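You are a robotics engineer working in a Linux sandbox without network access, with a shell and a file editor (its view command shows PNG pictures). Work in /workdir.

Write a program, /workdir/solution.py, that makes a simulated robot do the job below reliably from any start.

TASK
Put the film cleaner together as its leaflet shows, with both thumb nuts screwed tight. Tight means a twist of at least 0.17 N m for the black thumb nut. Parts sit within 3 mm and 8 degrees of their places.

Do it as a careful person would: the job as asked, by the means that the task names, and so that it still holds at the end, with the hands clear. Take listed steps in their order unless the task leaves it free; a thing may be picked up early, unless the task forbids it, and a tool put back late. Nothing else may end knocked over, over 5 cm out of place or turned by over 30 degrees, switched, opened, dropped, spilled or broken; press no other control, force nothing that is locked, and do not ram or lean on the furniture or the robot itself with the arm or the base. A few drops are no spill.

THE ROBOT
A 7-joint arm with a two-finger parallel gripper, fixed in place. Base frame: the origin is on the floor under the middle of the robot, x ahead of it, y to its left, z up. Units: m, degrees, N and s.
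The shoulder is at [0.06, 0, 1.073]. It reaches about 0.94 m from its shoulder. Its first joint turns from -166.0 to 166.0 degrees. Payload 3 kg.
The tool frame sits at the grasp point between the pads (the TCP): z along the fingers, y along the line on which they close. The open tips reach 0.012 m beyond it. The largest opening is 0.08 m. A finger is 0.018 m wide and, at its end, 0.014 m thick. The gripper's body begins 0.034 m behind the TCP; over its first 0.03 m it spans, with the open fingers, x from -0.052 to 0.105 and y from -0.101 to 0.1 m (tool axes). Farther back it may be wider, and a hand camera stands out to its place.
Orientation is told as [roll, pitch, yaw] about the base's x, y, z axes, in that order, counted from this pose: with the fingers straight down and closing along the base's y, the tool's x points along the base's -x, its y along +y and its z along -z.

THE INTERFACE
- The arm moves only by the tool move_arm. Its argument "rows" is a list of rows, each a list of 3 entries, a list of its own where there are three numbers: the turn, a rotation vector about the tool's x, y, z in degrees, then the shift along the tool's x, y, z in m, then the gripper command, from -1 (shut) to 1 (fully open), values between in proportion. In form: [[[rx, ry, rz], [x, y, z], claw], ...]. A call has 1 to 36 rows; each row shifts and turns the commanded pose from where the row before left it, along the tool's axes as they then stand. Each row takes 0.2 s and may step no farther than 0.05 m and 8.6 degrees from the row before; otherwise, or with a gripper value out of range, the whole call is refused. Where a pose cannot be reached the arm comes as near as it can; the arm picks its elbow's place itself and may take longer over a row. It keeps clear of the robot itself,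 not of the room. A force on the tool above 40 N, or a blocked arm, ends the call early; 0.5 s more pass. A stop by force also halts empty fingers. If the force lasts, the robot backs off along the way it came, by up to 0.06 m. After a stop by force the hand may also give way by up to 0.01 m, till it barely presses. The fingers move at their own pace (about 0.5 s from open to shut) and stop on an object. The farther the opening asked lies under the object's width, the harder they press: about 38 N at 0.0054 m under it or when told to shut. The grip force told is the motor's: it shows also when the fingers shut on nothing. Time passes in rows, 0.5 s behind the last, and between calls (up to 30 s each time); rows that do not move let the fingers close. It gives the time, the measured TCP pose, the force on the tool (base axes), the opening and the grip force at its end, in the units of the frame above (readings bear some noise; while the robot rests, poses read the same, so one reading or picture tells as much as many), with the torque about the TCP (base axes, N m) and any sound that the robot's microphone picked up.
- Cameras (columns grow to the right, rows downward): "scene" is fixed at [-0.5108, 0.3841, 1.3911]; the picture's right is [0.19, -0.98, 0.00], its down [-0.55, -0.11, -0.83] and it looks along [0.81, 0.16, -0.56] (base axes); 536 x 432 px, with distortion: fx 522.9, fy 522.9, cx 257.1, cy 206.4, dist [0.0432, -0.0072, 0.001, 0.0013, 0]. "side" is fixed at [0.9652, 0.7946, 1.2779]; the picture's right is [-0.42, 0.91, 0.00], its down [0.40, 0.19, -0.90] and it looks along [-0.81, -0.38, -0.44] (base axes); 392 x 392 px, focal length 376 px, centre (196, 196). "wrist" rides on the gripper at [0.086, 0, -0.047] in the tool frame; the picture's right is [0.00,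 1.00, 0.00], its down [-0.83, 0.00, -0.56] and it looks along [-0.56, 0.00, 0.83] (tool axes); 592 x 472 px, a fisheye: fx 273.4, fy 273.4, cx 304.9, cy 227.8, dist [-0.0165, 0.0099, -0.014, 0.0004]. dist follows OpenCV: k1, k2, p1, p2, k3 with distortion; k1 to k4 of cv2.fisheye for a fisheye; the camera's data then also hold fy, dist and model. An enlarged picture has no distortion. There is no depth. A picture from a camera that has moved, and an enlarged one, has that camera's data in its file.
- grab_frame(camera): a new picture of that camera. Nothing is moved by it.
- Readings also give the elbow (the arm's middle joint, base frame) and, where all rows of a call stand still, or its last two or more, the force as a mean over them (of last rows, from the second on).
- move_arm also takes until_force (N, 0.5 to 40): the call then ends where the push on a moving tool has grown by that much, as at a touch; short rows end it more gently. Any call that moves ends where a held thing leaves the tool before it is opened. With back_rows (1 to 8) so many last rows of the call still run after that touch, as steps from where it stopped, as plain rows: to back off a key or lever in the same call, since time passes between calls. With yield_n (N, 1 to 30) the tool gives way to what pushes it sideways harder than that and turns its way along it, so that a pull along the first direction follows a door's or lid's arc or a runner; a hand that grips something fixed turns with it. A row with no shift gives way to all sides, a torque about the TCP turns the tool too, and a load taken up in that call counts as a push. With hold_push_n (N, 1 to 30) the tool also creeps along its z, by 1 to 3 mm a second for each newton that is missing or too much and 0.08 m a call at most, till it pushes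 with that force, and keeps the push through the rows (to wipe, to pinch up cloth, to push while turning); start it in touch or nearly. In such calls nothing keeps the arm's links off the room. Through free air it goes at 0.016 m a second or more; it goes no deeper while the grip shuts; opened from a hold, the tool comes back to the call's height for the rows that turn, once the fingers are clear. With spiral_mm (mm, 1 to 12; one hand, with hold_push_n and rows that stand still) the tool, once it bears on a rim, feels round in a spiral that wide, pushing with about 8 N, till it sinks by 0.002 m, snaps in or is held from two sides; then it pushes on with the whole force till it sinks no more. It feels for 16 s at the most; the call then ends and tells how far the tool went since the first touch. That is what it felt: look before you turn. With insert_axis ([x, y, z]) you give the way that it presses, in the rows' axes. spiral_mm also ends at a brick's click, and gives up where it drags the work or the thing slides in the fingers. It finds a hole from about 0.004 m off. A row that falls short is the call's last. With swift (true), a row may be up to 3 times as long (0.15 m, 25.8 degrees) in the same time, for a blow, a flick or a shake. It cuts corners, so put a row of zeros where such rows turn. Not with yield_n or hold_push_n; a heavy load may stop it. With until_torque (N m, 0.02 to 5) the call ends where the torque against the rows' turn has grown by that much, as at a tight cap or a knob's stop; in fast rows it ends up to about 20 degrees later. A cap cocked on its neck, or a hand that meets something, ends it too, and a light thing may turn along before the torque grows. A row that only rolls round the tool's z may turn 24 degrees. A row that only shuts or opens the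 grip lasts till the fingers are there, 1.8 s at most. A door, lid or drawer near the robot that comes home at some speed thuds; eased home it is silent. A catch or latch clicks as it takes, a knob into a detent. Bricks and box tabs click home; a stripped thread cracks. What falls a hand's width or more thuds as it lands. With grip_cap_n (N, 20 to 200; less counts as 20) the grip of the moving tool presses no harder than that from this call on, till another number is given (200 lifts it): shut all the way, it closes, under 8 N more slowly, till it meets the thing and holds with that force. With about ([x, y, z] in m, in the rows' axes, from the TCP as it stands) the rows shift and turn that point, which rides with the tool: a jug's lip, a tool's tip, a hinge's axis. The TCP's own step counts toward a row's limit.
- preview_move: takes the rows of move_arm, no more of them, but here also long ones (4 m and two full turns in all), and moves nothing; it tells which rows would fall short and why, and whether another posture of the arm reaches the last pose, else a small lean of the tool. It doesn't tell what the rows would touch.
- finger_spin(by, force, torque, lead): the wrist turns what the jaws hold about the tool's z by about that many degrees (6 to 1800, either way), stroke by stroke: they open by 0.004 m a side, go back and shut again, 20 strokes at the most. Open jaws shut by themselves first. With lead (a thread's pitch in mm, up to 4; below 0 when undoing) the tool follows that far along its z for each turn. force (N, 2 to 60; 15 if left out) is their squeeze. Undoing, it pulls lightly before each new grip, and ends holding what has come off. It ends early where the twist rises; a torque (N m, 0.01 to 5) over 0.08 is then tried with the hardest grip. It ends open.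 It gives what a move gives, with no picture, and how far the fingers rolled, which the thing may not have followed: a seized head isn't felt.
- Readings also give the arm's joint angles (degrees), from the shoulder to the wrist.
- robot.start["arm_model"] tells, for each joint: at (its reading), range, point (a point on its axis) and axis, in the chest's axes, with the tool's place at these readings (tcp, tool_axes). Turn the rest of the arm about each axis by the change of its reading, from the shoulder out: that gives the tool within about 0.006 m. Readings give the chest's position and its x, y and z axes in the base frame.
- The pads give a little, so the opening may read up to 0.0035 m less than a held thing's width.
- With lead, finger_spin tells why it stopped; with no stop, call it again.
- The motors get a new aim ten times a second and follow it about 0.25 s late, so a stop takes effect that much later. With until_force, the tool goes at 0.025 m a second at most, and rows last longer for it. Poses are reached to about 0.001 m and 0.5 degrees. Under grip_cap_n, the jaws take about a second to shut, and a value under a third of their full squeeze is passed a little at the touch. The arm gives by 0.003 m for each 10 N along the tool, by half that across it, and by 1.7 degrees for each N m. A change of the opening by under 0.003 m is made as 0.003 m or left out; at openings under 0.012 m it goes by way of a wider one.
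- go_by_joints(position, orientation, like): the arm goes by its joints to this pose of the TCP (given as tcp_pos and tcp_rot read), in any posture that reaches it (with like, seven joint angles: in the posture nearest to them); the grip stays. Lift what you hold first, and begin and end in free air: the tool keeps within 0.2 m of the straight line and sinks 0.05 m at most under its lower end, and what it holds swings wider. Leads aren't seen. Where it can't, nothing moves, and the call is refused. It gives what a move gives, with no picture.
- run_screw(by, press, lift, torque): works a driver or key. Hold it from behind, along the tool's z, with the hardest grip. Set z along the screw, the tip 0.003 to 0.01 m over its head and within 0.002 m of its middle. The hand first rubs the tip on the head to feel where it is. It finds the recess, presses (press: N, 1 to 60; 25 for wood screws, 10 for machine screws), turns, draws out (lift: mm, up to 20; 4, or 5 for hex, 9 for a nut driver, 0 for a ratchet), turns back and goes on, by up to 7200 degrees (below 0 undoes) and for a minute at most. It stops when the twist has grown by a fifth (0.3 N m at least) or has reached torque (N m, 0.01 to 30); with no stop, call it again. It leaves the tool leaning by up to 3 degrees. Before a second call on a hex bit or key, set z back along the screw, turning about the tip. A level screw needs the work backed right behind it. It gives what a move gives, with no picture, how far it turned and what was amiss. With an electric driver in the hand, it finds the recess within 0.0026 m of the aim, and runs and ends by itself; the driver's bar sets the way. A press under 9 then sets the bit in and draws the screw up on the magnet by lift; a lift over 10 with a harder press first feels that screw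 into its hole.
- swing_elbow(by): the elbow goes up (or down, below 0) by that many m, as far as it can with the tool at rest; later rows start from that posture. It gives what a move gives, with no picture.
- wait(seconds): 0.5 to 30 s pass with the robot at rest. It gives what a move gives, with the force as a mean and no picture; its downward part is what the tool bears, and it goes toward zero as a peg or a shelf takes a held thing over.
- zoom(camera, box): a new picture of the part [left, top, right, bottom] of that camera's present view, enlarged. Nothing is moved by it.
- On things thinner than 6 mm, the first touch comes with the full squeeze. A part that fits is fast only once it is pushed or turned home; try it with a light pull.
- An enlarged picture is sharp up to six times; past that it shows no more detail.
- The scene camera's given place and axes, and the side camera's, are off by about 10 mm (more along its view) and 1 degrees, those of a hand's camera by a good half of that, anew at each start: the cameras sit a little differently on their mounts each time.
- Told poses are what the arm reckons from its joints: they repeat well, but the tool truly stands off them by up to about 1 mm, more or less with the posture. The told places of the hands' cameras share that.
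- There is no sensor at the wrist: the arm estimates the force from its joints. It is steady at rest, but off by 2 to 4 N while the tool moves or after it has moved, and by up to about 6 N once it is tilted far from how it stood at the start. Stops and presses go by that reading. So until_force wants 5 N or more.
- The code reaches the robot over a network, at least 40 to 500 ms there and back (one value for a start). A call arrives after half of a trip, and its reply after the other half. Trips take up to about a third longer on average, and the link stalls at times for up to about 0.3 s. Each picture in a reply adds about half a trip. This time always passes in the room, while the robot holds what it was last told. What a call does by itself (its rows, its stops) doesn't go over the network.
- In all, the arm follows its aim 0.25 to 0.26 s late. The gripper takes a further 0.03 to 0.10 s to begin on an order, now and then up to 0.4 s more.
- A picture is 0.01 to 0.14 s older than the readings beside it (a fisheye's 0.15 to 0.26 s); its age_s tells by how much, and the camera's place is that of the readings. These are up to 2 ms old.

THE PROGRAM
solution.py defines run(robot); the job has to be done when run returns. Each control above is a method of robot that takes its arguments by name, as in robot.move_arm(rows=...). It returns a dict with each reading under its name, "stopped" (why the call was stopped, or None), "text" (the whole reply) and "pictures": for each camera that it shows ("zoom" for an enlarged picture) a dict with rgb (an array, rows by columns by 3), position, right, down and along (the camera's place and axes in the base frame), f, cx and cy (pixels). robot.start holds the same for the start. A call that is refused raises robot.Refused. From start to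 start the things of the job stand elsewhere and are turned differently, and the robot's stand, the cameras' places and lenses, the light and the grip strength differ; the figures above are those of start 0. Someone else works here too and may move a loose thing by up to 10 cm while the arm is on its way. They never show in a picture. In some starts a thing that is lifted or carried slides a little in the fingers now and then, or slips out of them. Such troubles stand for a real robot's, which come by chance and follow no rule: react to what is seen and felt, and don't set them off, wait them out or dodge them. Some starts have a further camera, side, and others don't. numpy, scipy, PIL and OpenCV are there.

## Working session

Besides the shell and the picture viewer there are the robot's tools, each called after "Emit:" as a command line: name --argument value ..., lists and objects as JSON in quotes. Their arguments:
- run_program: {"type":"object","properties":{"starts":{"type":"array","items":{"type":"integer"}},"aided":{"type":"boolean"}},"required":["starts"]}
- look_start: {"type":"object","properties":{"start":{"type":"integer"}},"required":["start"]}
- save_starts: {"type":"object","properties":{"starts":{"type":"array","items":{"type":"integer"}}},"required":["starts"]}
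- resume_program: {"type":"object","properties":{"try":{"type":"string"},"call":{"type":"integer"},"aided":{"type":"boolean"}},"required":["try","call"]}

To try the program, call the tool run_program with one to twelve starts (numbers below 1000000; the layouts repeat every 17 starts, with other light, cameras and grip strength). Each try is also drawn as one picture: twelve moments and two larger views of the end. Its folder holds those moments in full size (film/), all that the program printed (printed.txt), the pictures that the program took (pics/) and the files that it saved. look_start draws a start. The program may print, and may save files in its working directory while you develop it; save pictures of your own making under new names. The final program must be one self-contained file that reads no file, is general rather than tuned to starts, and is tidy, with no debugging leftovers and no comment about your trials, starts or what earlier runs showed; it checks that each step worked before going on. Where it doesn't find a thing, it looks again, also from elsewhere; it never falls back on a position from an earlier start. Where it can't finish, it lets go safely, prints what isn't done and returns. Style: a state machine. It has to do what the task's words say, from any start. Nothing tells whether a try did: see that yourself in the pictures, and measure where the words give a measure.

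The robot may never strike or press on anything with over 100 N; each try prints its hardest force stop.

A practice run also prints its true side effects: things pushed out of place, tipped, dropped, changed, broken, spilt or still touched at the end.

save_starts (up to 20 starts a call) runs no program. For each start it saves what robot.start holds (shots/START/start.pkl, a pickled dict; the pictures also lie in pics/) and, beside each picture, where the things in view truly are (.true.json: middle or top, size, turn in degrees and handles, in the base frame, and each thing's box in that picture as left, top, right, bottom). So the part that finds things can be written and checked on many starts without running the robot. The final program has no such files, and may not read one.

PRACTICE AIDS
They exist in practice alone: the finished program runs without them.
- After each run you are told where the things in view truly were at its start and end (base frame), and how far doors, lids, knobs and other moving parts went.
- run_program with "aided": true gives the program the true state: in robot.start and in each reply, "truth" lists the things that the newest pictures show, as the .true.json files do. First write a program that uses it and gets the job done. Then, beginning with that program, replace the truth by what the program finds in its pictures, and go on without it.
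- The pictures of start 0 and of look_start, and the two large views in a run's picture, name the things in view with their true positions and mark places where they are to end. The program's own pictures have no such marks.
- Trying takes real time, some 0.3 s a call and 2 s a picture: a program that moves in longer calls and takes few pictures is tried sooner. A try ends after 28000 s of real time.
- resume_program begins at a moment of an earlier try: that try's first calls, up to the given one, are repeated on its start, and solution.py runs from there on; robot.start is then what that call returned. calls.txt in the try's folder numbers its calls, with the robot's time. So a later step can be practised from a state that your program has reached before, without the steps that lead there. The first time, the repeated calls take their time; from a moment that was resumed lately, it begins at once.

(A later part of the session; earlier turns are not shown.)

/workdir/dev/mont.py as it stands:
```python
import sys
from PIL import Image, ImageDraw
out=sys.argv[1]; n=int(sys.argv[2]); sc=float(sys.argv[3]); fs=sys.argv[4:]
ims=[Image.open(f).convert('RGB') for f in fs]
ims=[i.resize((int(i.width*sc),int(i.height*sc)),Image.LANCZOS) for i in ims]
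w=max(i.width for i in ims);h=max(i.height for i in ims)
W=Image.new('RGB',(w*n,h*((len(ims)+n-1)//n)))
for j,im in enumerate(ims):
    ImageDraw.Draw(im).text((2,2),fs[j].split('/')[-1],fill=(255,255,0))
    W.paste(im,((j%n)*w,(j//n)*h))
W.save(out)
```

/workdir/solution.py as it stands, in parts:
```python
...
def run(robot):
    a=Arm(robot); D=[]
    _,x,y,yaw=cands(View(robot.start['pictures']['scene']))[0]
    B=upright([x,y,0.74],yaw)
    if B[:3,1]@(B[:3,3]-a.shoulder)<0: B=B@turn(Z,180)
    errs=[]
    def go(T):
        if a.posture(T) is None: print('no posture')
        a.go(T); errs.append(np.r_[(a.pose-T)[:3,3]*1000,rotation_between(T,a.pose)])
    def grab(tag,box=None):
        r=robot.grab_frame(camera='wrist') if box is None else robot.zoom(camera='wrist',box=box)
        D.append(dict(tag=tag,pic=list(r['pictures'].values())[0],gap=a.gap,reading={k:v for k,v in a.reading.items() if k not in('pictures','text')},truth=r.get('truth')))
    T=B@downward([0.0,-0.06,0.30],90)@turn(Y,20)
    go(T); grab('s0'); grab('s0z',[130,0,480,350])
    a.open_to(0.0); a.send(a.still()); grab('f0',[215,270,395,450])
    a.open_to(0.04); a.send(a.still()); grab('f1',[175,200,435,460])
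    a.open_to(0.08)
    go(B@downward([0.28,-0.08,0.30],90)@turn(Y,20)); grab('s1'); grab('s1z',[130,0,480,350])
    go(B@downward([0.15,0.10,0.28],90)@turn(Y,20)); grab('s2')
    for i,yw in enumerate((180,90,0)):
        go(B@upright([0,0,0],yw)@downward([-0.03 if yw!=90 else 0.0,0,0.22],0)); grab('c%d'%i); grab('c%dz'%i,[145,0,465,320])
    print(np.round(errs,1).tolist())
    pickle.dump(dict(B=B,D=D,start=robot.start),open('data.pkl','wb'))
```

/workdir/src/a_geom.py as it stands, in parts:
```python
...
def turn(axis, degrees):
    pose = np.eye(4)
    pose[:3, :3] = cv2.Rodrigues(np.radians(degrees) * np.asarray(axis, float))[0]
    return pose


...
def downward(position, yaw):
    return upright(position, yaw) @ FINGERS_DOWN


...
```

Emit:
run_program --starts '[0]' --aided true

```text
start 0: the program ran to its end; ended at 25 s after 24 calls; force stops 0; side effects: none; picture: runs/006_start0/film.png
truly, at the start (base frame, m): white adhesive roll middle [0.416, 0.41, 0.753], turned 164.0 degrees; blue tacky roll middle [0.205, 0.491, 0.751], turned 61.0 degrees; blue tacky roll middle [0.046, 0.614, 0.751], turned -174.0 degrees; white adhesive roll middle [0.262, 0.729, 0.753], turned 165.0 degrees; red pressure block middle [0.132, 0.715, 0.752], turned -130.0 degrees; red pressure block middle [0.411, 0.763, 0.752], turned -79.0 degrees; yellow bridge middle [0.103, 0.648, 0.744], turned 8.0 degrees; black thumb nut middle [0.242, 0.405, 0.747], turned -66.0 degrees; black thumb nut middle [0.367, 0.695, 0.747], turned 90.0 degrees
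truly, at the end (base frame, m): white adhesive roll middle [0.416, 0.41, 0.753], turned 164.0 degrees; blue tacky roll middle [0.205, 0.491, 0.751], turned 61.0 degrees; blue tacky roll middle [0.046, 0.614, 0.751], turned -174.0 degrees; white adhesive roll middle [0.262, 0.729, 0.753], turned 165.0 degrees; red pressure block middle [0.132, 0.715, 0.752], turned -130.0 degrees; red pressure block middle [0.411, 0.763, 0.752], turned -79.0 degrees; yellow bridge middle [0.103, 0.648, 0.744], turned 8.0 degrees; black thumb nut middle [0.242, 0.405, 0.747], turned -66.0 degrees; black thumb nut middle [0.367, 0.695, 0.747], turned 90.0 degrees; green driver card middle [-0.122, 0.571, 0.766], turned 0.0 degrees; green driver card middle [-0.122, 0.605, 0.766], turned 0.0 degrees; blue pattern card middle [-0.122, 0.639, 0.766], turned 0.0 degrees; purple blade fuse middle [-0.135, 0.516, 0.755], turned 0.0 degrees; purple blade fuse middle [-0.135, 0.482, 0.755], turned 0.0 degrees; green driver card middle [-0.122, 0.673, 0.766], turned 0.0 degrees; purple blade fuse middle [-0.135, 0.448, 0.755], turned 0.0 degrees
[[-0.3, -0.0, 0.1, 0.1, 0.2, -0.0], [0.2, -0.3, -0.1, 0.1, 0.1, 0.1], [-0.6, 0.2, 0.0, 0.1, 0.1, 0.1], [-0.3, 0.1, -0.2, 0.2, 0.2, -0.0], [-0.1, -0.3, -0.6, 0.1, 0.1, -0.0], [0.1, 0.2, -0.4, 0.1, -0.2, -0.3]]
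```

```bash
cd /workdir; ls runs/006_start0; python3 dev/mont.py pics/a.png 4 0.75 $(ls runs/006_start0/pics/*.png | grep -v 000_ | head -12)
```

```text
calls.txt
data.pkl
film
film.png
pics
printed.txt
solution.py
```

View /workdir/pics/a.png

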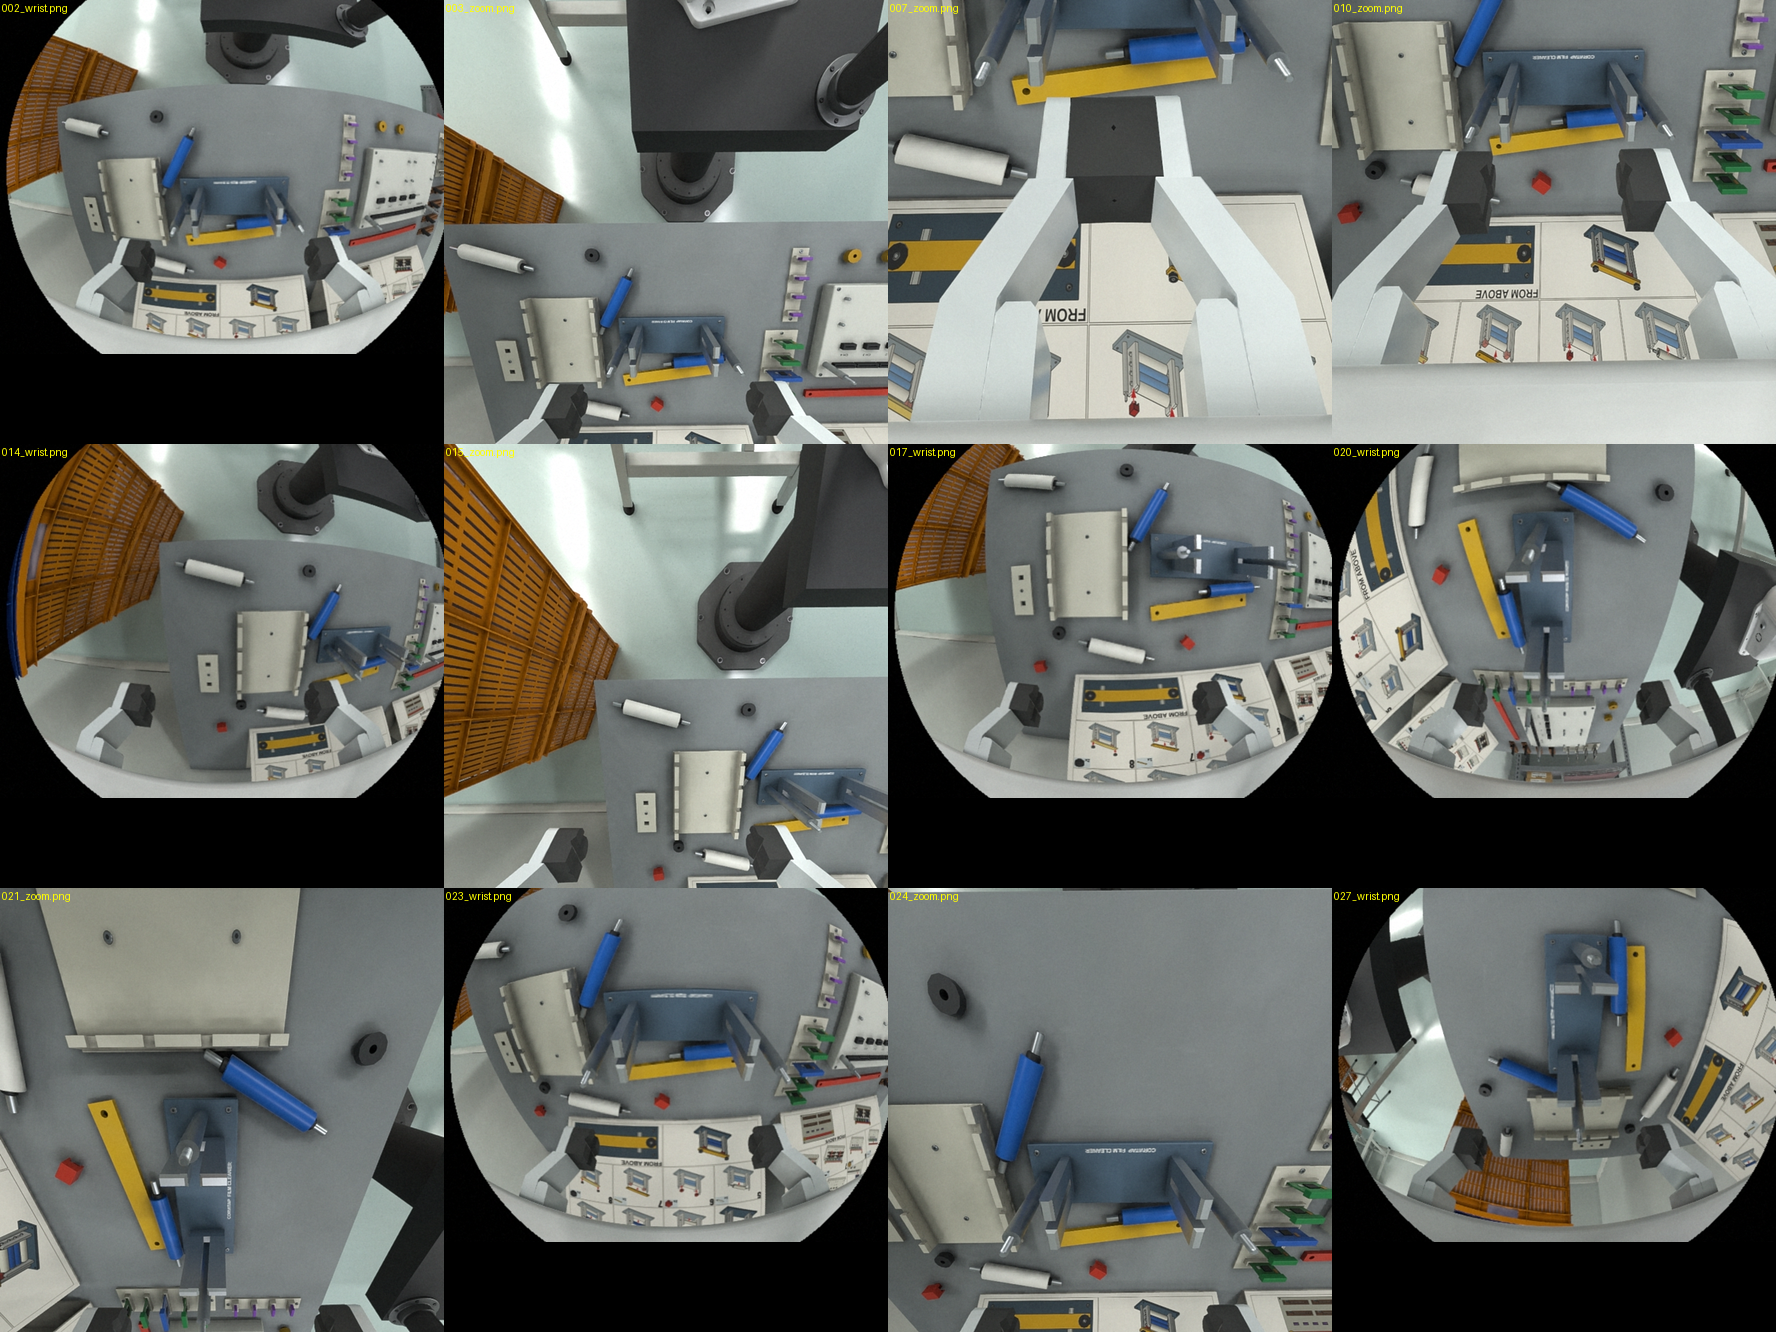

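```bash
cd /workdir; python3 - <<'EOF'
s=open('solution.py').read()
s=s.replace("""    T=B@downward([0.0,-0.06,0.30],90)@turn(Y,20)
    go(T); grab('s0'); grab('s0z',[130,0,480,350])""","""    T=B@downward([0.0,0.0,0.30],90)@turn(Y,20)
    go(T); grab('s0')""")
s=s.replace("""go(B@downward([0.28,-0.08,0.30],90)@turn(Y,20)); grab('s1'); grab('s1z',[130,0,480,350])""","""go(B@downward([0.28,0.0,0.28],90)@turn(Y,20)); grab('s1')""")
s=s.replace("""grab('c%d'%i); grab('c%dz'%i,[145,0,465,320])""","""grab('c%d'%i); grab('c%dz'%i,[150,90,460,330] if yw==90 else [205,70,405,320])""")
s=s.replace("    print(np.round(errs,1).tolist())\n","")
open('solution.py','w').write(s)
EOF
```

```text
(no output)
```

Emit:
run_program --starts '[0,1,2,3,4,5,6,7,8]' --aided true

```text
start 0: the program ran to its end; ended at 24 s after 22 calls; force stops 0; side effects: none; picture: runs/007_start0/film.png
truly, at the start (base frame, m): white adhesive roll middle [0.416, 0.41, 0.753], turned 164.0 degrees; blue tacky roll middle [0.205, 0.491, 0.751], turned 61.0 degrees; blue tacky roll middle [0.046, 0.614, 0.751], turned -174.0 degrees; white adhesive roll middle [0.262, 0.729, 0.753], turned 165.0 degrees; red pressure block middle [0.132, 0.715, 0.752], turned -130.0 degrees; red pressure block middle [0.411, 0.763, 0.752], turned -79.0 degrees; yellow bridge middle [0.103, 0.648, 0.744], turned 8.0 degrees; black thumb nut middle [0.242, 0.405, 0.747], turned -66.0 degrees; black thumb nut middle [0.367, 0.695, 0.747], turned 90.0 degrees
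truly, at the end (base frame, m): white adhesive roll middle [0.416, 0.41, 0.753], turned 164.0 degrees; blue tacky roll middle [0.205, 0.491, 0.751], turned 61.0 degrees; blue tacky roll middle [0.046, 0.614, 0.751], turned -174.0 degrees; white adhesive roll middle [0.262, 0.729, 0.753], turned 165.0 degrees; red pressure block middle [0.132, 0.715, 0.752], turned -130.0 degrees; red pressure block middle [0.411, 0.763, 0.752], turned -79.0 degrees; yellow bridge middle [0.103, 0.648, 0.744], turned 8.0 degrees; black thumb nut middle [0.242, 0.405, 0.747], turned -66.0 degrees; black thumb nut middle [0.367, 0.695, 0.747], turned 90.0 degrees; green driver card middle [-0.122, 0.571, 0.766], turned 0.0 degrees; green driver card middle [-0.122, 0.605, 0.766], turned 0.0 degrees; blue pattern card middle [-0.122, 0.639, 0.766], turned 0.0 degrees; purple blade fuse middle [-0.135, 0.516, 0.755], turned 0.0 degrees; purple blade fuse middle [-0.135, 0.482, 0.755], turned 0.0 degrees; green driver card middle [-0.122, 0.673, 0.766], turned 0.0 degrees; purple blade fuse middle [-0.135, 0.448, 0.755], turned 0.0 degrees

start 1: the program ran to its end; ended at 27 s after 22 calls; force stops 0; side effects: none; picture: runs/007_start1/film.png
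truly, at the start (base frame, m): white adhesive roll middle [0.51, 0.451, 0.762], turned 0.0 degrees; blue tacky roll middle [0.569, 0.294, 0.751], turned 1.0 degrees; blue tacky roll middle [0.231, 0.546, 0.751], turned -37.0 degrees; white adhesive roll middle [0.398, 0.594, 0.753], turned -134.0 degrees; red pressure block middle [0.422, 0.504, 0.752], turned -171.0 degrees; red pressure block middle [0.651, 0.594, 0.752], turned 108.0 degrees; yellow bridge middle [0.234, 0.582, 0.744], turned 145.0 degrees; black thumb nut middle [0.513, 0.604, 0.747], turned -78.0 degrees; black thumb nut middle [0.414, 0.362, 0.747], turned 135.0 degrees
truly, at the end (base frame, m): white adhesive roll middle [0.51, 0.451, 0.762], turned 0.0 degrees; blue tacky roll middle [0.569, 0.294, 0.751], turned 1.0 degrees; blue tacky roll middle [0.231, 0.546, 0.751], turned -37.0 degrees; white adhesive roll middle [0.398, 0.594, 0.753], turned -134.0 degrees; red pressure block middle [0.422, 0.504, 0.752], turned -171.0 degrees; red pressure block middle [0.651, 0.594, 0.752], turned 108.0 degrees; yellow bridge middle [0.234, 0.582, 0.744], turned 145.0 degrees; black thumb nut middle [0.513, 0.604, 0.747], turned -78.0 degrees; black thumb nut middle [0.414, 0.362, 0.747], turned 135.0 degrees; green driver card middle [0.078, 0.471, 0.766], turned 0.0 degrees; green driver card middle [0.078, 0.505, 0.766], turned 0.0 degrees; blue pattern card middle [0.078, 0.539, 0.766], turned 0.0 degrees; purple blade fuse middle [0.065, 0.416, 0.755], turned 0.0 degrees; green driver card middle [0.078, 0.573, 0.766], turned 0.0 degrees; purple blade fuse middle [0.065, 0.382, 0.755], turned 0.0 degrees; purple blade fuse middle [0.065, 0.348, 0.755], turned 0.0 degrees

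start 2: the program ran to its end; ended at 26 s after 22 calls; force stops 0; side effects: none; picture: runs/007_start2/film.png
truly, at the start (base frame, m): white adhesive roll middle [0.118, -0.555, 0.756], turned 144.0 degrees; blue tacky roll middle [0.223, -0.773, 0.751], turned 50.0 degrees; blue tacky roll middle [0.357, -0.583, 0.752], turned -38.0 degrees; white adhesive roll middle [0.422, -0.525, 0.761], turned -58.0 degrees; red pressure block middle [0.307, -0.692, 0.752], turned -16.0 degrees; red pressure block middle [0.041, -0.668, 0.752], turned 67.0 degrees; yellow bridge middle [0.424, -0.498, 0.744], turned -109.0 degrees; black thumb nut middle [-0.002, -0.596, 0.747], turned -33.0 degrees; black thumb nut middle [0.108, -0.447, 0.747], turned -47.0 degrees
truly, at the end (base frame, m): white adhesive roll middle [0.118, -0.555, 0.756], turned 144.0 degrees; blue tacky roll middle [0.223, -0.773, 0.751], turned 50.0 degrees; blue tacky roll middle [0.357, -0.583, 0.752], turned -38.0 degrees; white adhesive roll middle [0.422, -0.525, 0.761], turned -58.0 degrees; red pressure block middle [0.307, -0.692, 0.752], turned -16.0 degrees; red pressure block middle [0.041, -0.668, 0.752], turned 67.0 degrees; yellow bridge middle [0.424, -0.498, 0.744], turned -109.0 degrees; black thumb nut middle [-0.002, -0.596, 0.747], turned -33.0 degrees; black thumb nut middle [0.108, -0.447, 0.747], turned -47.0 degrees; green driver card middle [0.49, -0.317, 0.766], turned -135.0 degrees; green driver card middle [0.514, -0.341, 0.766], turned -135.0 degrees; blue pattern card middle [0.538, -0.366, 0.766], turned -135.0 degrees; green driver card middle [0.562, -0.39, 0.766], turned -135.0 degrees; purple blade fuse middle [0.46, -0.269, 0.755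], turned -135.0 degrees; purple blade fuse middle [0.436, -0.245, 0.755], turned -135.0 degrees; green driver card middle [0.586, -0.414, 0.766], turned -135.0 degrees

start 3: the program ran to its end; ended at 25 s after 22 calls; force stops 0; side effects: none; picture: runs/007_start3/film.png
truly, at the start (base frame, m): white adhesive roll middle [0.121, 0.556, 0.753], turned -168.0 degrees; blue tacky roll middle [0.515, 0.412, 0.751], turned 38.0 degrees; blue tacky roll middle [0.221, 0.627, 0.751], turned 177.0 degrees; white adhesive roll middle [0.109, 0.445, 0.763], turned 91.0 degrees; red pressure block middle [0.477, 0.58, 0.752], turned 175.0 degrees; red pressure block middle [0.363, 0.351, 0.752], turned 174.0 degrees; yellow bridge middle [0.067, 0.575, 0.744], turned -158.0 degrees; black thumb nut middle [0.382, 0.587, 0.747], turned 167.0 degrees; black thumb nut middle [0.222, 0.516, 0.747], turned 164.0 degrees; green driver card middle [-0.122, 0.505, 0.766], turned 0.0 degrees; blue pattern card middle [-0.122, 0.539, 0.766], turned 0.0 degrees; green driver card middle [-0.122, 0.471, 0.766], turned 0.0 degrees; green driver card middle [-0.122, 0.573, 0.766], turned 0.0 degrees; green driver card middle [-0.122, 0.607, 0.766], turned 0.0 degrees; purple blade fuse middle [-0.135, 0.416, 0.755], turned 0.0 degrees; purple blade fuse middle [-0.135, 0.382, 0.755], turned 0.0 degrees
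truly, at the end (base frame, m): white adhesive roll middle [0.121, 0.556, 0.753], turned -168.0 degrees; blue tacky roll middle [0.515, 0.412, 0.751], turned 38.0 degrees; blue tacky roll middle [0.221, 0.627, 0.751], turned 177.0 degrees; white adhesive roll middle [0.109, 0.445, 0.763], turned 91.0 degrees; red pressure block middle [0.477, 0.58, 0.752], turned 175.0 degrees; red pressure block middle [0.363, 0.351, 0.752], turned 174.0 degrees; yellow bridge middle [0.067, 0.575, 0.744], turned -158.0 degrees; black thumb nut middle [0.382, 0.587, 0.747], turned 167.0 degrees; black thumb nut middle [0.222, 0.516, 0.747], turned 164.0 degrees; green driver card middle [-0.122, 0.471, 0.766], turned 0.0 degrees; green driver card middle [-0.122, 0.505, 0.766], turned 0.0 degrees; blue pattern card middle [-0.122, 0.539, 0.766], turned 0.0 degrees; green driver card middle [-0.122, 0.573, 0.766], turned 0.0 degrees; purple blade fuse middle [-0.135, 0.416, 0.755], turned 0.0 degrees; green driver card middle [-0.122, 0.607, 0.766], turned 0.0 degrees; purple blade fuse middle [-0.135, 0.382, 0.755], turned 0.0 degrees
no posture
no posture
no posture

start 4: the program ran to its end; ended at 25 s after 22 calls; force stops 0; side effects: none; picture: runs/007_start4/film.png
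truly, at the start (base frame, m): white adhesive roll middle [0.407, 0.624, 0.753], turned -15.0 degrees; blue tacky roll middle [0.43, 0.339, 0.753], turned -119.0 degrees; blue tacky roll middle [0.189, 0.533, 0.759], turned -8.0 degrees; white adhesive roll middle [0.41, 0.547, 0.762], turned 0.0 degrees; red pressure block middle [0.547, 0.722, 0.752], turned -126.0 degrees; red pressure block middle [0.539, 0.636, 0.752], turned 76.0 degrees; yellow bridge middle [0.171, 0.542, 0.744], turned 9.0 degrees; black thumb nut middle [0.572, 0.551, 0.747], turned 101.0 degrees; black thumb nut middle [0.527, 0.437, 0.747], turned 61.0 degrees; green driver card middle [-0.022, 0.471, 0.766], turned 0.0 degrees; green driver card middle [-0.022, 0.505, 0.766], turned 0.0 degrees; blue pattern card middle [-0.022, 0.539, 0.766], turned 0.0 degrees; green driver card middle [-0.022, 0.573, 0.766], turned 0.0 degrees; purple blade fuse middle [-0.035, 0.416, 0.755], turned 0.0 degrees; green driver card middle [-0.022, 0.607, 0.766], turned 0.0 degrees; purple blade fuse middle [-0.035, 0.382, 0.755], turned 0.0 degrees
truly, at the end (base frame, m): white adhesive roll middle [0.407, 0.624, 0.753], turned -15.0 degrees; blue tacky roll middle [0.43, 0.339, 0.753], turned -119.0 degrees; blue tacky roll middle [0.189, 0.533, 0.759], turned -8.0 degrees; white adhesive roll middle [0.41, 0.547, 0.762], turned 0.0 degrees; red pressure block middle [0.547, 0.722, 0.752], turned -126.0 degrees; red pressure block middle [0.539, 0.636, 0.752], turned 76.0 degrees; yellow bridge middle [0.171, 0.542, 0.744], turned 9.0 degrees; black thumb nut middle [0.572, 0.551, 0.747], turned 101.0 degrees; black thumb nut middle [0.527, 0.437, 0.747], turned 61.0 degrees; green driver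 card middle [-0.022, 0.471, 0.766], turned 0.0 degrees; green driver card middle [-0.022, 0.505, 0.766], turned 0.0 degrees; blue pattern card middle [-0.022, 0.539, 0.766], turned 0.0 degrees; green driver card middle [-0.022, 0.573, 0.766], turned 0.0 degrees; purple blade fuse middle [-0.035, 0.416, 0.755], turned 0.0 degrees; green driver card middle [-0.022, 0.607, 0.766], turned 0.0 degrees; purple blade fuse middle [-0.035, 0.382, 0.755], turned 0.0 degrees

start 5: the program ran to its end; ended at 26 s after 22 calls; force stops 0; side effects: none; picture: runs/007_start5/film.png
truly, at the start (base frame, m): white adhesive roll middle [0.397, 0.383, 0.762], turned -45.0 degrees; blue tacky roll middle [0.247, 0.421, 0.756], turned -133.0 degrees; blue tacky roll middle [0.273, 0.567, 0.761], turned 14.0 degrees; white adhesive roll middle [0.313, 0.331, 0.753], turned 120.0 degrees; red pressure block middle [0.422, 0.161, 0.752], turned 101.0 degrees; red pressure block middle [0.477, 0.267, 0.752], turned 64.0 degrees; yellow bridge middle [0.333, 0.618, 0.744], turned -55.0 degrees; black thumb nut middle [0.354, 0.179, 0.747], turned 77.0 degrees; black thumb nut middle [0.673, 0.529, 0.747], turned 108.0 degrees
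truly, at the end (base frame, m): white adhesive roll middle [0.397, 0.383, 0.762], turned -45.0 degrees; blue tacky roll middle [0.247, 0.421, 0.756], turned -133.0 degrees; blue tacky roll middle [0.273, 0.567, 0.761], turned 14.0 degrees; white adhesive roll middle [0.313, 0.331, 0.753], turned 120.0 degrees; red pressure block middle [0.422, 0.161, 0.752], turned 101.0 degrees; red pressure block middle [0.477, 0.267, 0.752], turned 64.0 degrees; yellow bridge middle [0.333, 0.618, 0.744], turned -55.0 degrees; black thumb nut middle [0.354, 0.179, 0.747], turned 77.0 degrees; green driver card middle [0.105, 0.702, 0.766], turned -45.0 degrees; green driver card middle [0.129, 0.726, 0.766], turned -45.0 degrees; blue pattern card middle [0.153, 0.75, 0.766], turned -45.0 degrees; purple blade fuse middle [0.057, 0.672, 0.755], turned -45.0 degrees; green driver card middle [0.177, 0.774, 0.766], turned -45.0 degrees; purple blade fuse middle [0.033, 0.648, 0.755], turned -45.0 degrees; green driver card middle [0.201, 0.798, 0.766], turned -45.0 degrees; purple blade fuse middle [0.009, 0.624, 0.755], turned -45.0 degrees
no posture

start 6: the program ran to its end; ended at 28 s after 22 calls; force stops 0; side effects: none; picture: runs/007_start6/film.png
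truly, at the start (base frame, m): white adhesive roll middle [0.487, 0.72, 0.753], turned -75.0 degrees; blue tacky roll middle [0.328, 0.502, 0.751], turned -20.0 degrees; blue tacky roll middle [0.107, 0.647, 0.761], turned -148.0 degrees; white adhesive roll middle [0.31, 0.697, 0.762], turned 0.0 degrees; red pressure block middle [0.274, 0.754, 0.752], turned -134.0 degrees; red pressure block middle [0.427, 0.501, 0.752], turned 176.0 degrees; yellow bridge middle [0.051, 0.747, 0.744], turned 175.0 degrees; black thumb nut middle [0.484, 0.58, 0.747], turned -160.0 degrees; black thumb nut middle [0.14, 0.452, 0.747], turned 33.0 degrees
truly, at the end (base frame, m): white adhesive roll middle [0.487, 0.72, 0.753], turned -75.0 degrees; blue tacky roll middle [0.328, 0.502, 0.751], turned -20.0 degrees; blue tacky roll middle [0.107, 0.647, 0.761], turned -148.0 degrees; white adhesive roll middle [0.31, 0.697, 0.762], turned 0.0 degrees; red pressure block middle [0.274, 0.754, 0.752], turned -134.0 degrees; red pressure block middle [0.427, 0.501, 0.752], turned 176.0 degrees; yellow bridge middle [0.051, 0.747, 0.744], turned 175.0 degrees; black thumb nut middle [0.484, 0.58, 0.747], turned -160.0 degrees; black thumb nut middle [0.14, 0.452, 0.747], turned 33.0 degrees; green driver card middle [-0.122, 0.621, 0.766], turned 0.0 degrees; green driver card middle [-0.122, 0.655, 0.766], turned 0.0 degrees; blue pattern card middle [-0.122, 0.689, 0.766], turned 0.0 degrees; purple blade fuse middle [-0.135, 0.566, 0.755], turned 0.0 degrees; purple blade fuse middle [-0.135, 0.532, 0.755], turned 0.0 degrees; green driver card middle [-0.122, 0.723, 0.766], turned 0.0 degrees; purple blade fuse middle [-0.135, 0.498, 0.755], turned 0.0 degrees
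no posture

start 7: the program ran to its end; ended at 27 s after 22 calls; force stops 0; side effects: none; picture: runs/007_start7/film.png
truly, at the start (base frame, m): white adhesive roll middle [0.336, 0.31, 0.753], turned 21.0 degrees; blue tacky roll middle [0.439, 0.69, 0.751], turned 7.0 degrees; blue tacky roll middle [0.43, 0.631, 0.751], turned 4.0 degrees; white adhesive roll middle [0.023, 0.614, 0.753], turned -76.0 degrees; red pressure block middle [0.13, 0.657, 0.752], turned 39.0 degrees; red pressure block middle [0.423, 0.393, 0.752], turned 168.0 degrees; yellow bridge middle [0.269, 0.459, 0.744], turned 85.0 degrees; black thumb nut middle [0.487, 0.448, 0.747], turned -36.0 degrees; black thumb nut middle [0.341, 0.425, 0.747], turned 178.0 degrees
truly, at the end (base frame, m): white adhesive roll middle [0.336, 0.31, 0.753], turned 21.0 degrees; blue tacky roll middle [0.439, 0.69, 0.751], turned 7.0 degrees; blue tacky roll middle [0.43, 0.631, 0.751], turned 4.0 degrees; white adhesive roll middle [0.023, 0.614, 0.753], turned -76.0 degrees; red pressure block middle [0.13, 0.657, 0.752], turned 39.0 degrees; red pressure block middle [0.423, 0.393, 0.752], turned 168.0 degrees; yellow bridge middle [0.269, 0.459, 0.744], turned 85.0 degrees; black thumb nut middle [0.487, 0.448, 0.747], turned -36.0 degrees; black thumb nut middle [0.341, 0.425, 0.747], turned 178.0 degrees; green driver card middle [-0.072, 0.521, 0.766], turned 0.0 degrees; green driver card middle [-0.072, 0.555, 0.766], turned 0.0 degrees; blue pattern card middle [-0.072, 0.589, 0.766], turned 0.0 degrees; purple blade fuse middle [-0.085, 0.466, 0.755], turned 0.0 degrees; purple blade fuse middle [-0.085, 0.432, 0.755], turned 0.0 degrees; green driver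 card middle [-0.072, 0.623, 0.766], turned 0.0 degrees; purple blade fuse middle [-0.085, 0.398, 0.755], turned 0.0 degrees

start 8: the program ran to its end; ended at 24 s after 22 calls; force stops 0; side effects: none; picture: runs/007_start8/film.png
truly, at the start (base frame, m): white adhesive roll middle [0.644, 0.064, 0.762], turned -45.0 degrees; blue tacky roll middle [0.541, -0.025, 0.751], turned -26.0 degrees; blue tacky roll middle [0.526, 0.355, 0.759], turned 27.0 degrees; white adhesive roll middle [0.716, 0.192, 0.755], turned 89.0 degrees; red pressure block middle [0.593, 0.01, 0.752], turned 90.0 degrees; red pressure block middle [0.654, -0.148, 0.752], turned -20.0 degrees; yellow bridge middle [0.56, 0.33, 0.744], turned -53.0 degrees; black thumb nut middle [0.713, -0.023, 0.747], turned 107.0 degrees; black thumb nut middle [0.918, 0.107, 0.747], turned -16.0 degrees
truly, at the end (base frame, m): white adhesive roll middle [0.644, 0.064, 0.762], turned -45.0 degrees; blue tacky roll middle [0.541, -0.025, 0.751], turned -26.0 degrees; blue tacky roll middle [0.526, 0.355, 0.759], turned 27.0 degrees; white adhesive roll middle [0.716, 0.192, 0.755], turned 89.0 degrees; red pressure block middle [0.593, 0.01, 0.752], turned 90.0 degrees; red pressure block middle [0.654, -0.148, 0.752], turned -20.0 degrees; yellow bridge middle [0.56, 0.33, 0.744], turned -53.0 degrees; black thumb nut middle [0.713, -0.023, 0.747], turned 107.0 degrees; black thumb nut middle [0.918, 0.107, 0.747], turned -16.0 degrees; green driver card middle [0.353, 0.384, 0.766], turned -45.0 degrees; green driver card middle [0.377, 0.408, 0.766], turned -45.0 degrees; blue pattern card middle [0.401, 0.432, 0.766], turned -45.0 degrees; purple blade fuse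 middle [0.305, 0.354, 0.755], turned -45.0 degrees; green driver card middle [0.425, 0.456, 0.766], turned -45.0 degrees; purple blade fuse middle [0.281, 0.33, 0.755], turned -45.0 degrees; green driver card middle [0.449, 0.48, 0.766], turned -45.0 degrees
no posture
```

Emit:
run_program --starts '[9,10,11,12,13,14,15,16]' --aided true

```text
start 9: the program ran to its end; ended at 25 s after 22 calls; force stops 0; side effects: none; picture: runs/008_start9/film.png
truly, at the start (base frame, m): white adhesive roll middle [0.334, 0.422, 0.763], turned 49.0 degrees; blue tacky roll middle [0.362, 0.331, 0.751], turned 53.0 degrees; blue tacky roll middle [0.584, 0.433, 0.751], turned -60.0 degrees; white adhesive roll middle [0.624, 0.205, 0.753], turned 39.0 degrees; red pressure block middle [0.674, 0.321, 0.752], turned -79.0 degrees; red pressure block middle [0.475, 0.572, 0.752], turned 176.0 degrees; yellow bridge middle [0.339, 0.598, 0.744], turned 1.0 degrees; black thumb nut middle [0.47, 0.085, 0.747], turned -166.0 degrees; black thumb nut middle [0.354, 0.226, 0.747], turned 159.0 degrees; green driver card middle [0.176, 0.631, 0.766], turned -45.0 degrees; green driver card middle [0.2, 0.655, 0.766], turned -45.0 degrees; blue pattern card middle [0.224, 0.679, 0.766], turned -45.0 degrees; green driver card middle [0.248, 0.703, 0.766], turned -45.0 degrees; purple blade fuse middle [0.128, 0.602, 0.755], turned -45.0 degrees
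truly, at the end (base frame, m): white adhesive roll middle [0.334, 0.422, 0.763], turned 49.0 degrees; blue tacky roll middle [0.362, 0.331, 0.751], turned 53.0 degrees; blue tacky roll middle [0.584, 0.433, 0.751], turned -60.0 degrees; white adhesive roll middle [0.624, 0.205, 0.753], turned 39.0 degrees; red pressure block middle [0.674, 0.321, 0.752], turned -79.0 degrees; red pressure block middle [0.475, 0.572, 0.752], turned 176.0 degrees; yellow bridge middle [0.339, 0.598, 0.744], turned 1.0 degrees; black thumb nut middle [0.47, 0.085, 0.747], turned -166.0 degrees; black thumb nut middle [0.354, 0.226, 0.747], turned 159.0 degrees; green driver card middle [0.176, 0.631, 0.766], turned -45.0 degrees; green driver card middle [0.2, 0.655, 0.766], turned -45.0 degrees; blue pattern card middle [0.224, 0.679, 0.766], turned -45.0 degrees; purple blade fuse middle [0.128, 0.602, 0.755], turned -45.0 degrees; green driver card middle [0.248, 0.703, 0.766], turned -45.0 degrees; purple blade fuse middle [0.104, 0.578, 0.755], turned -45.0 degrees; purple blade fuse middle [0.08, 0.554, 0.755], turned -45.0 degrees

start 10: the program ran to its end; ended at 26 s after 22 calls; force stops 0; side effects: none; picture: runs/008_start10/film.png
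truly, at the start (base frame, m): white adhesive roll middle [0.332, 0.677, 0.756], turned -92.0 degrees; blue tacky roll middle [0.102, 0.655, 0.756], turned 169.0 degrees; blue tacky roll middle [0.369, 0.415, 0.751], turned 24.0 degrees; white adhesive roll middle [0.134, 0.568, 0.763], turned -91.0 degrees; red pressure block middle [0.492, 0.384, 0.752], turned 156.0 degrees; red pressure block middle [0.223, 0.739, 0.752], turned -17.0 degrees; yellow bridge middle [0.063, 0.666, 0.744], turned -118.0 degrees; black thumb nut middle [0.483, 0.482, 0.747], turned -162.0 degrees; black thumb nut middle [0.225, 0.695, 0.747], turned -160.0 degrees
truly, at the end (base frame, m): white adhesive roll middle [0.332, 0.677, 0.756], turned -92.0 degrees; blue tacky roll middle [0.102, 0.655, 0.756], turned 169.0 degrees; blue tacky roll middle [0.369, 0.415, 0.751], turned 24.0 degrees; white adhesive roll middle [0.134, 0.568, 0.763], turned -91.0 degrees; red pressure block middle [0.492, 0.384, 0.752], turned 156.0 degrees; red pressure block middle [0.223, 0.739, 0.752], turned -17.0 degrees; yellow bridge middle [0.063, 0.666, 0.744], turned -118.0 degrees; black thumb nut middle [0.483, 0.482, 0.747], turned -162.0 degrees; black thumb nut middle [0.225, 0.695, 0.747], turned -160.0 degrees; green driver card middle [-0.072, 0.571, 0.766], turned 0.0 degrees; green driver card middle [-0.072, 0.605, 0.766], turned 0.0 degrees; blue pattern card middle [-0.072, 0.639, 0.766], turned 0.0 degrees; green driver card middle [-0.072, 0.673, 0.766], turned 0.0 degrees; purple blade fuse middle [-0.085, 0.516, 0.755], turned 0.0 degrees; purple blade fuse middle [-0.085, 0.482, 0.755], turned 0.0 degrees; green driver card middle [-0.072, 0.707, 0.766], turned 0.0 degrees

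start 11: the program ran to its end; ended at 33 s after 22 calls; force stops 0; side effects: none; picture: runs/008_start11/film.png
truly, at the start (base frame, m): white adhesive roll middle [0.26, 0.451, 0.762], turned 0.0 degrees; blue tacky roll middle [0.263, 0.635, 0.751], turned 25.0 degrees; blue tacky roll middle [0.245, 0.308, 0.751], turned -170.0 degrees; white adhesive roll middle [0.053, 0.535, 0.753], turned 29.0 degrees; red pressure block middle [0.39, 0.374, 0.752], turned 96.0 degrees; red pressure block middle [0.439, 0.592, 0.752], turned 167.0 degrees; yellow bridge middle [0.024, 0.599, 0.744], turned 14.0 degrees; black thumb nut middle [0.411, 0.687, 0.747], turned 46.0 degrees; black thumb nut middle [0.342, 0.333, 0.747], turned -79.0 degrees; green driver card middle [-0.172, 0.471, 0.766], turned 0.0 degrees; green driver card middle [-0.172, 0.505, 0.766], turned 0.0 degrees; purple blade fuse middle [-0.185, 0.416, 0.755], turned 0.0 degrees; purple blade fuse middle [-0.185, 0.382, 0.755], turned 0.0 degrees; blue pattern card middle [-0.172, 0.539, 0.766], turned 0.0 degrees; purple blade fuse middle [-0.185, 0.348, 0.755], turned 0.0 degrees; purple blade fuse middle [-0.185, 0.314, 0.755], turned 0.0 degrees
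truly, at the end (base frame, m): white adhesive roll middle [0.26, 0.451, 0.762], turned 0.0 degrees; blue tacky roll middle [0.263, 0.635, 0.751], turned 25.0 degrees; blue tacky roll middle [0.245, 0.308, 0.751], turned -170.0 degrees; white adhesive roll middle [0.053, 0.535, 0.753], turned 29.0 degrees; red pressure block middle [0.39, 0.374, 0.752], turned 96.0 degrees; red pressure block middle [0.439, 0.592, 0.752], turned 167.0 degrees; yellow bridge middle [0.024, 0.599, 0.744], turned 14.0 degrees; black thumb nut middle [0.411, 0.687, 0.747], turned 46.0 degrees; black thumb nut middle [0.342, 0.333, 0.747], turned -79.0 degrees; green driver card middle [-0.172, 0.471, 0.766], turned 0.0 degrees; green driver card middle [-0.172, 0.505, 0.766], turned 0.0 degrees; blue pattern card middle [-0.172, 0.539, 0.766], turned 0.0 degrees; purple blade fuse middle [-0.185, 0.416, 0.755], turned 0.0 degrees; purple blade fuse middle [-0.185, 0.382, 0.755], turned 0.0 degrees; green driver card middle [-0.172, 0.573, 0.766], turned 0.0 degrees; purple blade fuse middle [-0.185, 0.348, 0.755], turned 0.0 degrees
no posture
no posture
no posture

start 12: the program crashed; ended at 15 s after 12 calls; force stops 0; side effects: none; picture: runs/008_start12/film.png
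truly, at the start (base frame, m): white adhesive roll middle [0.26, 0.601, 0.762], turned 0.0 degrees; blue tacky roll middle [0.386, 0.571, 0.754], turned 95.0 degrees; blue tacky roll middle [0.06, 0.469, 0.751], turned 161.0 degrees; white adhesive roll middle [0.152, 0.743, 0.753], turned 123.0 degrees; red pressure block middle [0.414, 0.439, 0.752], turned 110.0 degrees; red pressure block middle [0.417, 0.677, 0.752], turned 36.0 degrees; yellow bridge middle [0.014, 0.743, 0.744], turned -2.0 degrees; black thumb nut middle [0.212, 0.761, 0.747], turned 175.0 degrees; black thumb nut middle [0.362, 0.444, 0.747], turned 44.0 degrees
truly, at the end (base frame, m): white adhesive roll middle [0.26, 0.601, 0.762], turned 0.0 degrees; blue tacky roll middle [0.386, 0.571, 0.754], turned 95.0 degrees; blue tacky roll middle [0.06, 0.469, 0.751], turned 161.0 degrees; white adhesive roll middle [0.152, 0.743, 0.753], turned 123.0 degrees; red pressure block middle [0.414, 0.439, 0.752], turned 110.0 degrees; red pressure block middle [0.417, 0.677, 0.752], turned 36.0 degrees; yellow bridge middle [0.014, 0.743, 0.744], turned -2.0 degrees; black thumb nut middle [0.212, 0.761, 0.747], turned 175.0 degrees; black thumb nut middle [0.362, 0.444, 0.747], turned 44.0 degrees; film cleaner leaflet middle [0.177, 0.919, 0.873], turned 2.0 degrees
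no posture
Traceback (most recent call last):
  File "solution.py", line 22, in run
    go(B@downward([0.15,0.10,0.28],90)@turn(Y,20)); grab('s2')
    ~~^^^^^^^^^^^^^^^^^^^^^^^^^^^^^^^^^^^^^^^^^^^^
  File "solution.py", line 12, in go
    a.go(T); errs.append(np.r_[(a.pose-T)[:3,3]*1000,rotation_between(T,a.pose)])
    ~~~~^^^
  File "<string>", line 348, in go
<run_path>.Setback: the arm stopped: fell short

start 13: the program ran to its end; ended at 25 s after 22 calls; force stops 0; side effects: none; picture: runs/008_start13/film.png
truly, at the start (base frame, m): white adhesive roll middle [0.495, 0.207, 0.753], turned -166.0 degrees; blue tacky roll middle [0.44, 0.436, 0.755], turned 179.0 degrees; blue tacky roll middle [0.561, 0.481, 0.751], turned 137.0 degrees; white adhesive roll middle [0.74, 0.178, 0.756], turned -113.0 degrees; red pressure block middle [0.892, 0.226, 0.752], turned 95.0 degrees; red pressure block middle [0.567, 0.015, 0.752], turned 18.0 degrees; yellow bridge middle [0.494, 0.448, 0.744], turned -42.0 degrees; black thumb nut middle [0.6, 0.32, 0.747], turned 122.0 degrees; black thumb nut middle [0.511, 0.039, 0.747], turned -167.0 degrees; purple blade fuse middle [0.197, 0.388, 0.755], turned -45.0 degrees; purple blade fuse middle [0.221, 0.412, 0.755], turned -45.0 degrees
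truly, at the end (base frame, m): white adhesive roll middle [0.495, 0.207, 0.753], turned -166.0 degrees; blue tacky roll middle [0.44, 0.436, 0.755], turned 179.0 degrees; blue tacky roll middle [0.561, 0.481, 0.751], turned 137.0 degrees; white adhesive roll middle [0.74, 0.178, 0.756], turned -113.0 degrees; red pressure block middle [0.892, 0.226, 0.752], turned 95.0 degrees; red pressure block middle [0.567, 0.015, 0.752], turned 18.0 degrees; yellow bridge middle [0.494, 0.448, 0.744], turned -42.0 degrees; black thumb nut middle [0.6, 0.32, 0.747], turned 122.0 degrees; black thumb nut middle [0.511, 0.039, 0.747], turned -167.0 degrees; green driver card middle [0.318, 0.49, 0.766], turned -45.0 degrees; green driver card middle [0.342, 0.514, 0.766], turned -45.0 degrees; blue pattern card middle [0.366, 0.538, 0.766], turned -45.0 degrees; green driver card middle [0.39, 0.562, 0.766], turned -45.0 degrees; purple blade fuse middle [0.27, 0.46, 0.755], turned -45.0 degrees; purple blade fuse middle [0.245, 0.436, 0.755], turned -45.0 degrees; green driver card middle [0.414, 0.586, 0.766], turned -45.0 degrees

start 14: the program ran to its end; ended at 34 s after 22 calls; force stops 0; side effects: none; picture: runs/008_start14/film.png
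truly, at the start (base frame, m): white adhesive roll middle [0.31, 0.551, 0.762], turned 0.0 degrees; blue tacky roll middle [0.119, 0.729, 0.751], turned 179.0 degrees; blue tacky roll middle [0.218, 0.445, 0.751], turned 12.0 degrees; white adhesive roll middle [0.09, 0.605, 0.762], turned -93.0 degrees; red pressure block middle [0.483, 0.556, 0.752], turned -77.0 degrees; red pressure block middle [0.476, 0.499, 0.752], turned -161.0 degrees; yellow bridge middle [0.04, 0.664, 0.744], turned -161.0 degrees; black thumb nut middle [0.448, 0.441, 0.747], turned 99.0 degrees; black thumb nut middle [0.291, 0.678, 0.747], turned 44.0 degrees
truly, at the end (base frame, m): white adhesive roll middle [0.31, 0.551, 0.762], turned 0.0 degrees; blue tacky roll middle [0.119, 0.729, 0.751], turned 179.0 degrees; blue tacky roll middle [0.218, 0.445, 0.751], turned 12.0 degrees; white adhesive roll middle [0.09, 0.605, 0.762], turned -93.0 degrees; red pressure block middle [0.483, 0.556, 0.752], turned -77.0 degrees; red pressure block middle [0.476, 0.499, 0.752], turned -161.0 degrees; yellow bridge middle [0.04, 0.664, 0.744], turned -161.0 degrees; black thumb nut middle [0.448, 0.441, 0.747], turned 99.0 degrees; black thumb nut middle [0.291, 0.678, 0.747], turned 44.0 degrees; green driver card middle [-0.122, 0.571, 0.766], turned 0.0 degrees; green driver card middle [-0.122, 0.605, 0.766], turned 0.0 degrees; blue pattern card middle [-0.122, 0.639, 0.766], turned 0.0 degrees; purple blade fuse middle [-0.135, 0.516, 0.755], turned 0.0 degrees; green driver card middle [-0.122, 0.673, 0.766], turned 0.0 degrees; purple blade fuse middle [-0.135, 0.482, 0.755], turned 0.0 degrees; purple blade fuse middle [-0.135, 0.448, 0.755], turned 0.0 degrees

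start 15: the program ran to its end; ended at 24 s after 22 calls; force stops 0; side effects: none; picture: runs/008_start15/film.png
truly, at the start (base frame, m): white adhesive roll middle [0.045, 0.651, 0.758], turned -60.0 degrees; blue tacky roll middle [0.331, 0.452, 0.753], turned 62.0 degrees; blue tacky roll middle [0.415, 0.707, 0.751], turned 165.0 degrees; white adhesive roll middle [0.431, 0.447, 0.753], turned -92.0 degrees; red pressure block middle [0.5, 0.497, 0.752], turned 93.0 degrees; red pressure block middle [0.471, 0.619, 0.752], turned -154.0 degrees; yellow bridge middle [0.057, 0.702, 0.744], turned 1.0 degrees; black thumb nut middle [0.089, 0.468, 0.747], turned -7.0 degrees; black thumb nut middle [0.398, 0.551, 0.747], turned 108.0 degrees
truly, at the end (base frame, m): white adhesive roll middle [0.045, 0.651, 0.758], turned -60.0 degrees; blue tacky roll middle [0.331, 0.452, 0.753], turned 62.0 degrees; blue tacky roll middle [0.415, 0.707, 0.751], turned 165.0 degrees; white adhesive roll middle [0.431, 0.447, 0.753], turned -92.0 degrees; red pressure block middle [0.5, 0.497, 0.752], turned 93.0 degrees; red pressure block middle [0.471, 0.619, 0.752], turned -154.0 degrees; yellow bridge middle [0.057, 0.702, 0.744], turned 1.0 degrees; black thumb nut middle [0.089, 0.468, 0.747], turned -7.0 degrees; black thumb nut middle [0.398, 0.551, 0.747], turned 108.0 degrees; green driver card middle [-0.122, 0.571, 0.766], turned 0.0 degrees; green driver card middle [-0.122, 0.605, 0.766], turned 0.0 degrees; blue pattern card middle [-0.122, 0.639, 0.766], turned 0.0 degrees; purple blade fuse middle [-0.135, 0.516, 0.755], turned 0.0 degrees; green driver card middle [-0.122, 0.673, 0.766], turned 0.0 degrees; purple blade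 fuse middle [-0.135, 0.482, 0.755], turned 0.0 degrees; purple blade fuse middle [-0.135, 0.448, 0.755], turned 0.0 degrees

start 16: the program ran to its end; ended at 25 s after 22 calls; force stops 0; side effects: none; picture: runs/008_start16/film.png
truly, at the start (base frame, m): white adhesive roll middle [0.31, 0.501, 0.762], turned 0.0 degrees; blue tacky roll middle [0.464, 0.435, 0.751], turned 56.0 degrees; blue tacky roll middle [0.127, 0.615, 0.759], turned 161.0 degrees; white adhesive roll middle [0.31, 0.597, 0.762], turned 0.0 degrees; red pressure block middle [0.21, 0.352, 0.752], turned 79.0 degrees; red pressure block middle [0.489, 0.63, 0.752], turned 1.0 degrees; yellow bridge middle [0.052, 0.652, 0.744], turned 153.0 degrees; black thumb nut middle [0.238, 0.662, 0.747], turned 19.0 degrees; black thumb nut middle [0.471, 0.33, 0.747], turned -24.0 degrees; purple blade fuse middle [-0.135, 0.364, 0.755], turned 0.0 degrees; purple blade fuse middle [-0.135, 0.398, 0.755], turned 0.0 degrees; purple blade fuse middle [-0.135, 0.432, 0.755], turned 0.0 degrees; green driver card middle [-0.122, 0.521, 0.766], turned 0.0 degrees; purple blade fuse middle [-0.135, 0.466, 0.755], turned 0.0 degrees; green driver card middle [-0.122, 0.555, 0.766], turned 0.0 degrees; blue pattern card middle [-0.122, 0.589, 0.766], turned 0.0 degrees
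truly, at the end (base frame, m): white adhesive roll middle [0.31, 0.501, 0.762], turned 0.0 degrees; blue tacky roll middle [0.464, 0.435, 0.751], turned 56.0 degrees; blue tacky roll middle [0.127, 0.615, 0.759], turned 161.0 degrees; white adhesive roll middle [0.31, 0.597, 0.762], turned 0.0 degrees; red pressure block middle [0.21, 0.352, 0.752], turned 79.0 degrees; red pressure block middle [0.489, 0.63, 0.752], turned 1.0 degrees; yellow bridge middle [0.052, 0.652, 0.744], turned 153.0 degrees; black thumb nut middle [0.238, 0.662, 0.747], turned 19.0 degrees; black thumb nut middle [0.471, 0.33, 0.747], turned -24.0 degrees; green driver card middle [-0.122, 0.521, 0.766], turned 0.0 degrees; green driver card middle [-0.122, 0.555, 0.766], turned 0.0 degrees; blue pattern card middle [-0.122, 0.589, 0.766], turned 0.0 degrees; purple blade fuse middle [-0.135, 0.466, 0.755], turned 0.0 degrees; green driver card middle [-0.122, 0.623, 0.766], turned 0.0 degrees; purple blade fuse middle [-0.135, 0.432, 0.755], turned 0.0 degrees; purple blade fuse middle [-0.135, 0.398, 0.755], turned 0.0 degrees
```

```bash
cd /workdir; ls runs; cat runs/*/printed.txt | grep -c "no posture"
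```

```text
002_start0
003_start0
004_start0
005_start0
006_start0
007_start0
007_start1
007_start2
007_start3
007_start4
007_start5
007_start6
007_start7
007_start8
008_start10
008_start11
008_start12
008_start13
008_start14
008_start15
008_start16
008_start9
10
```

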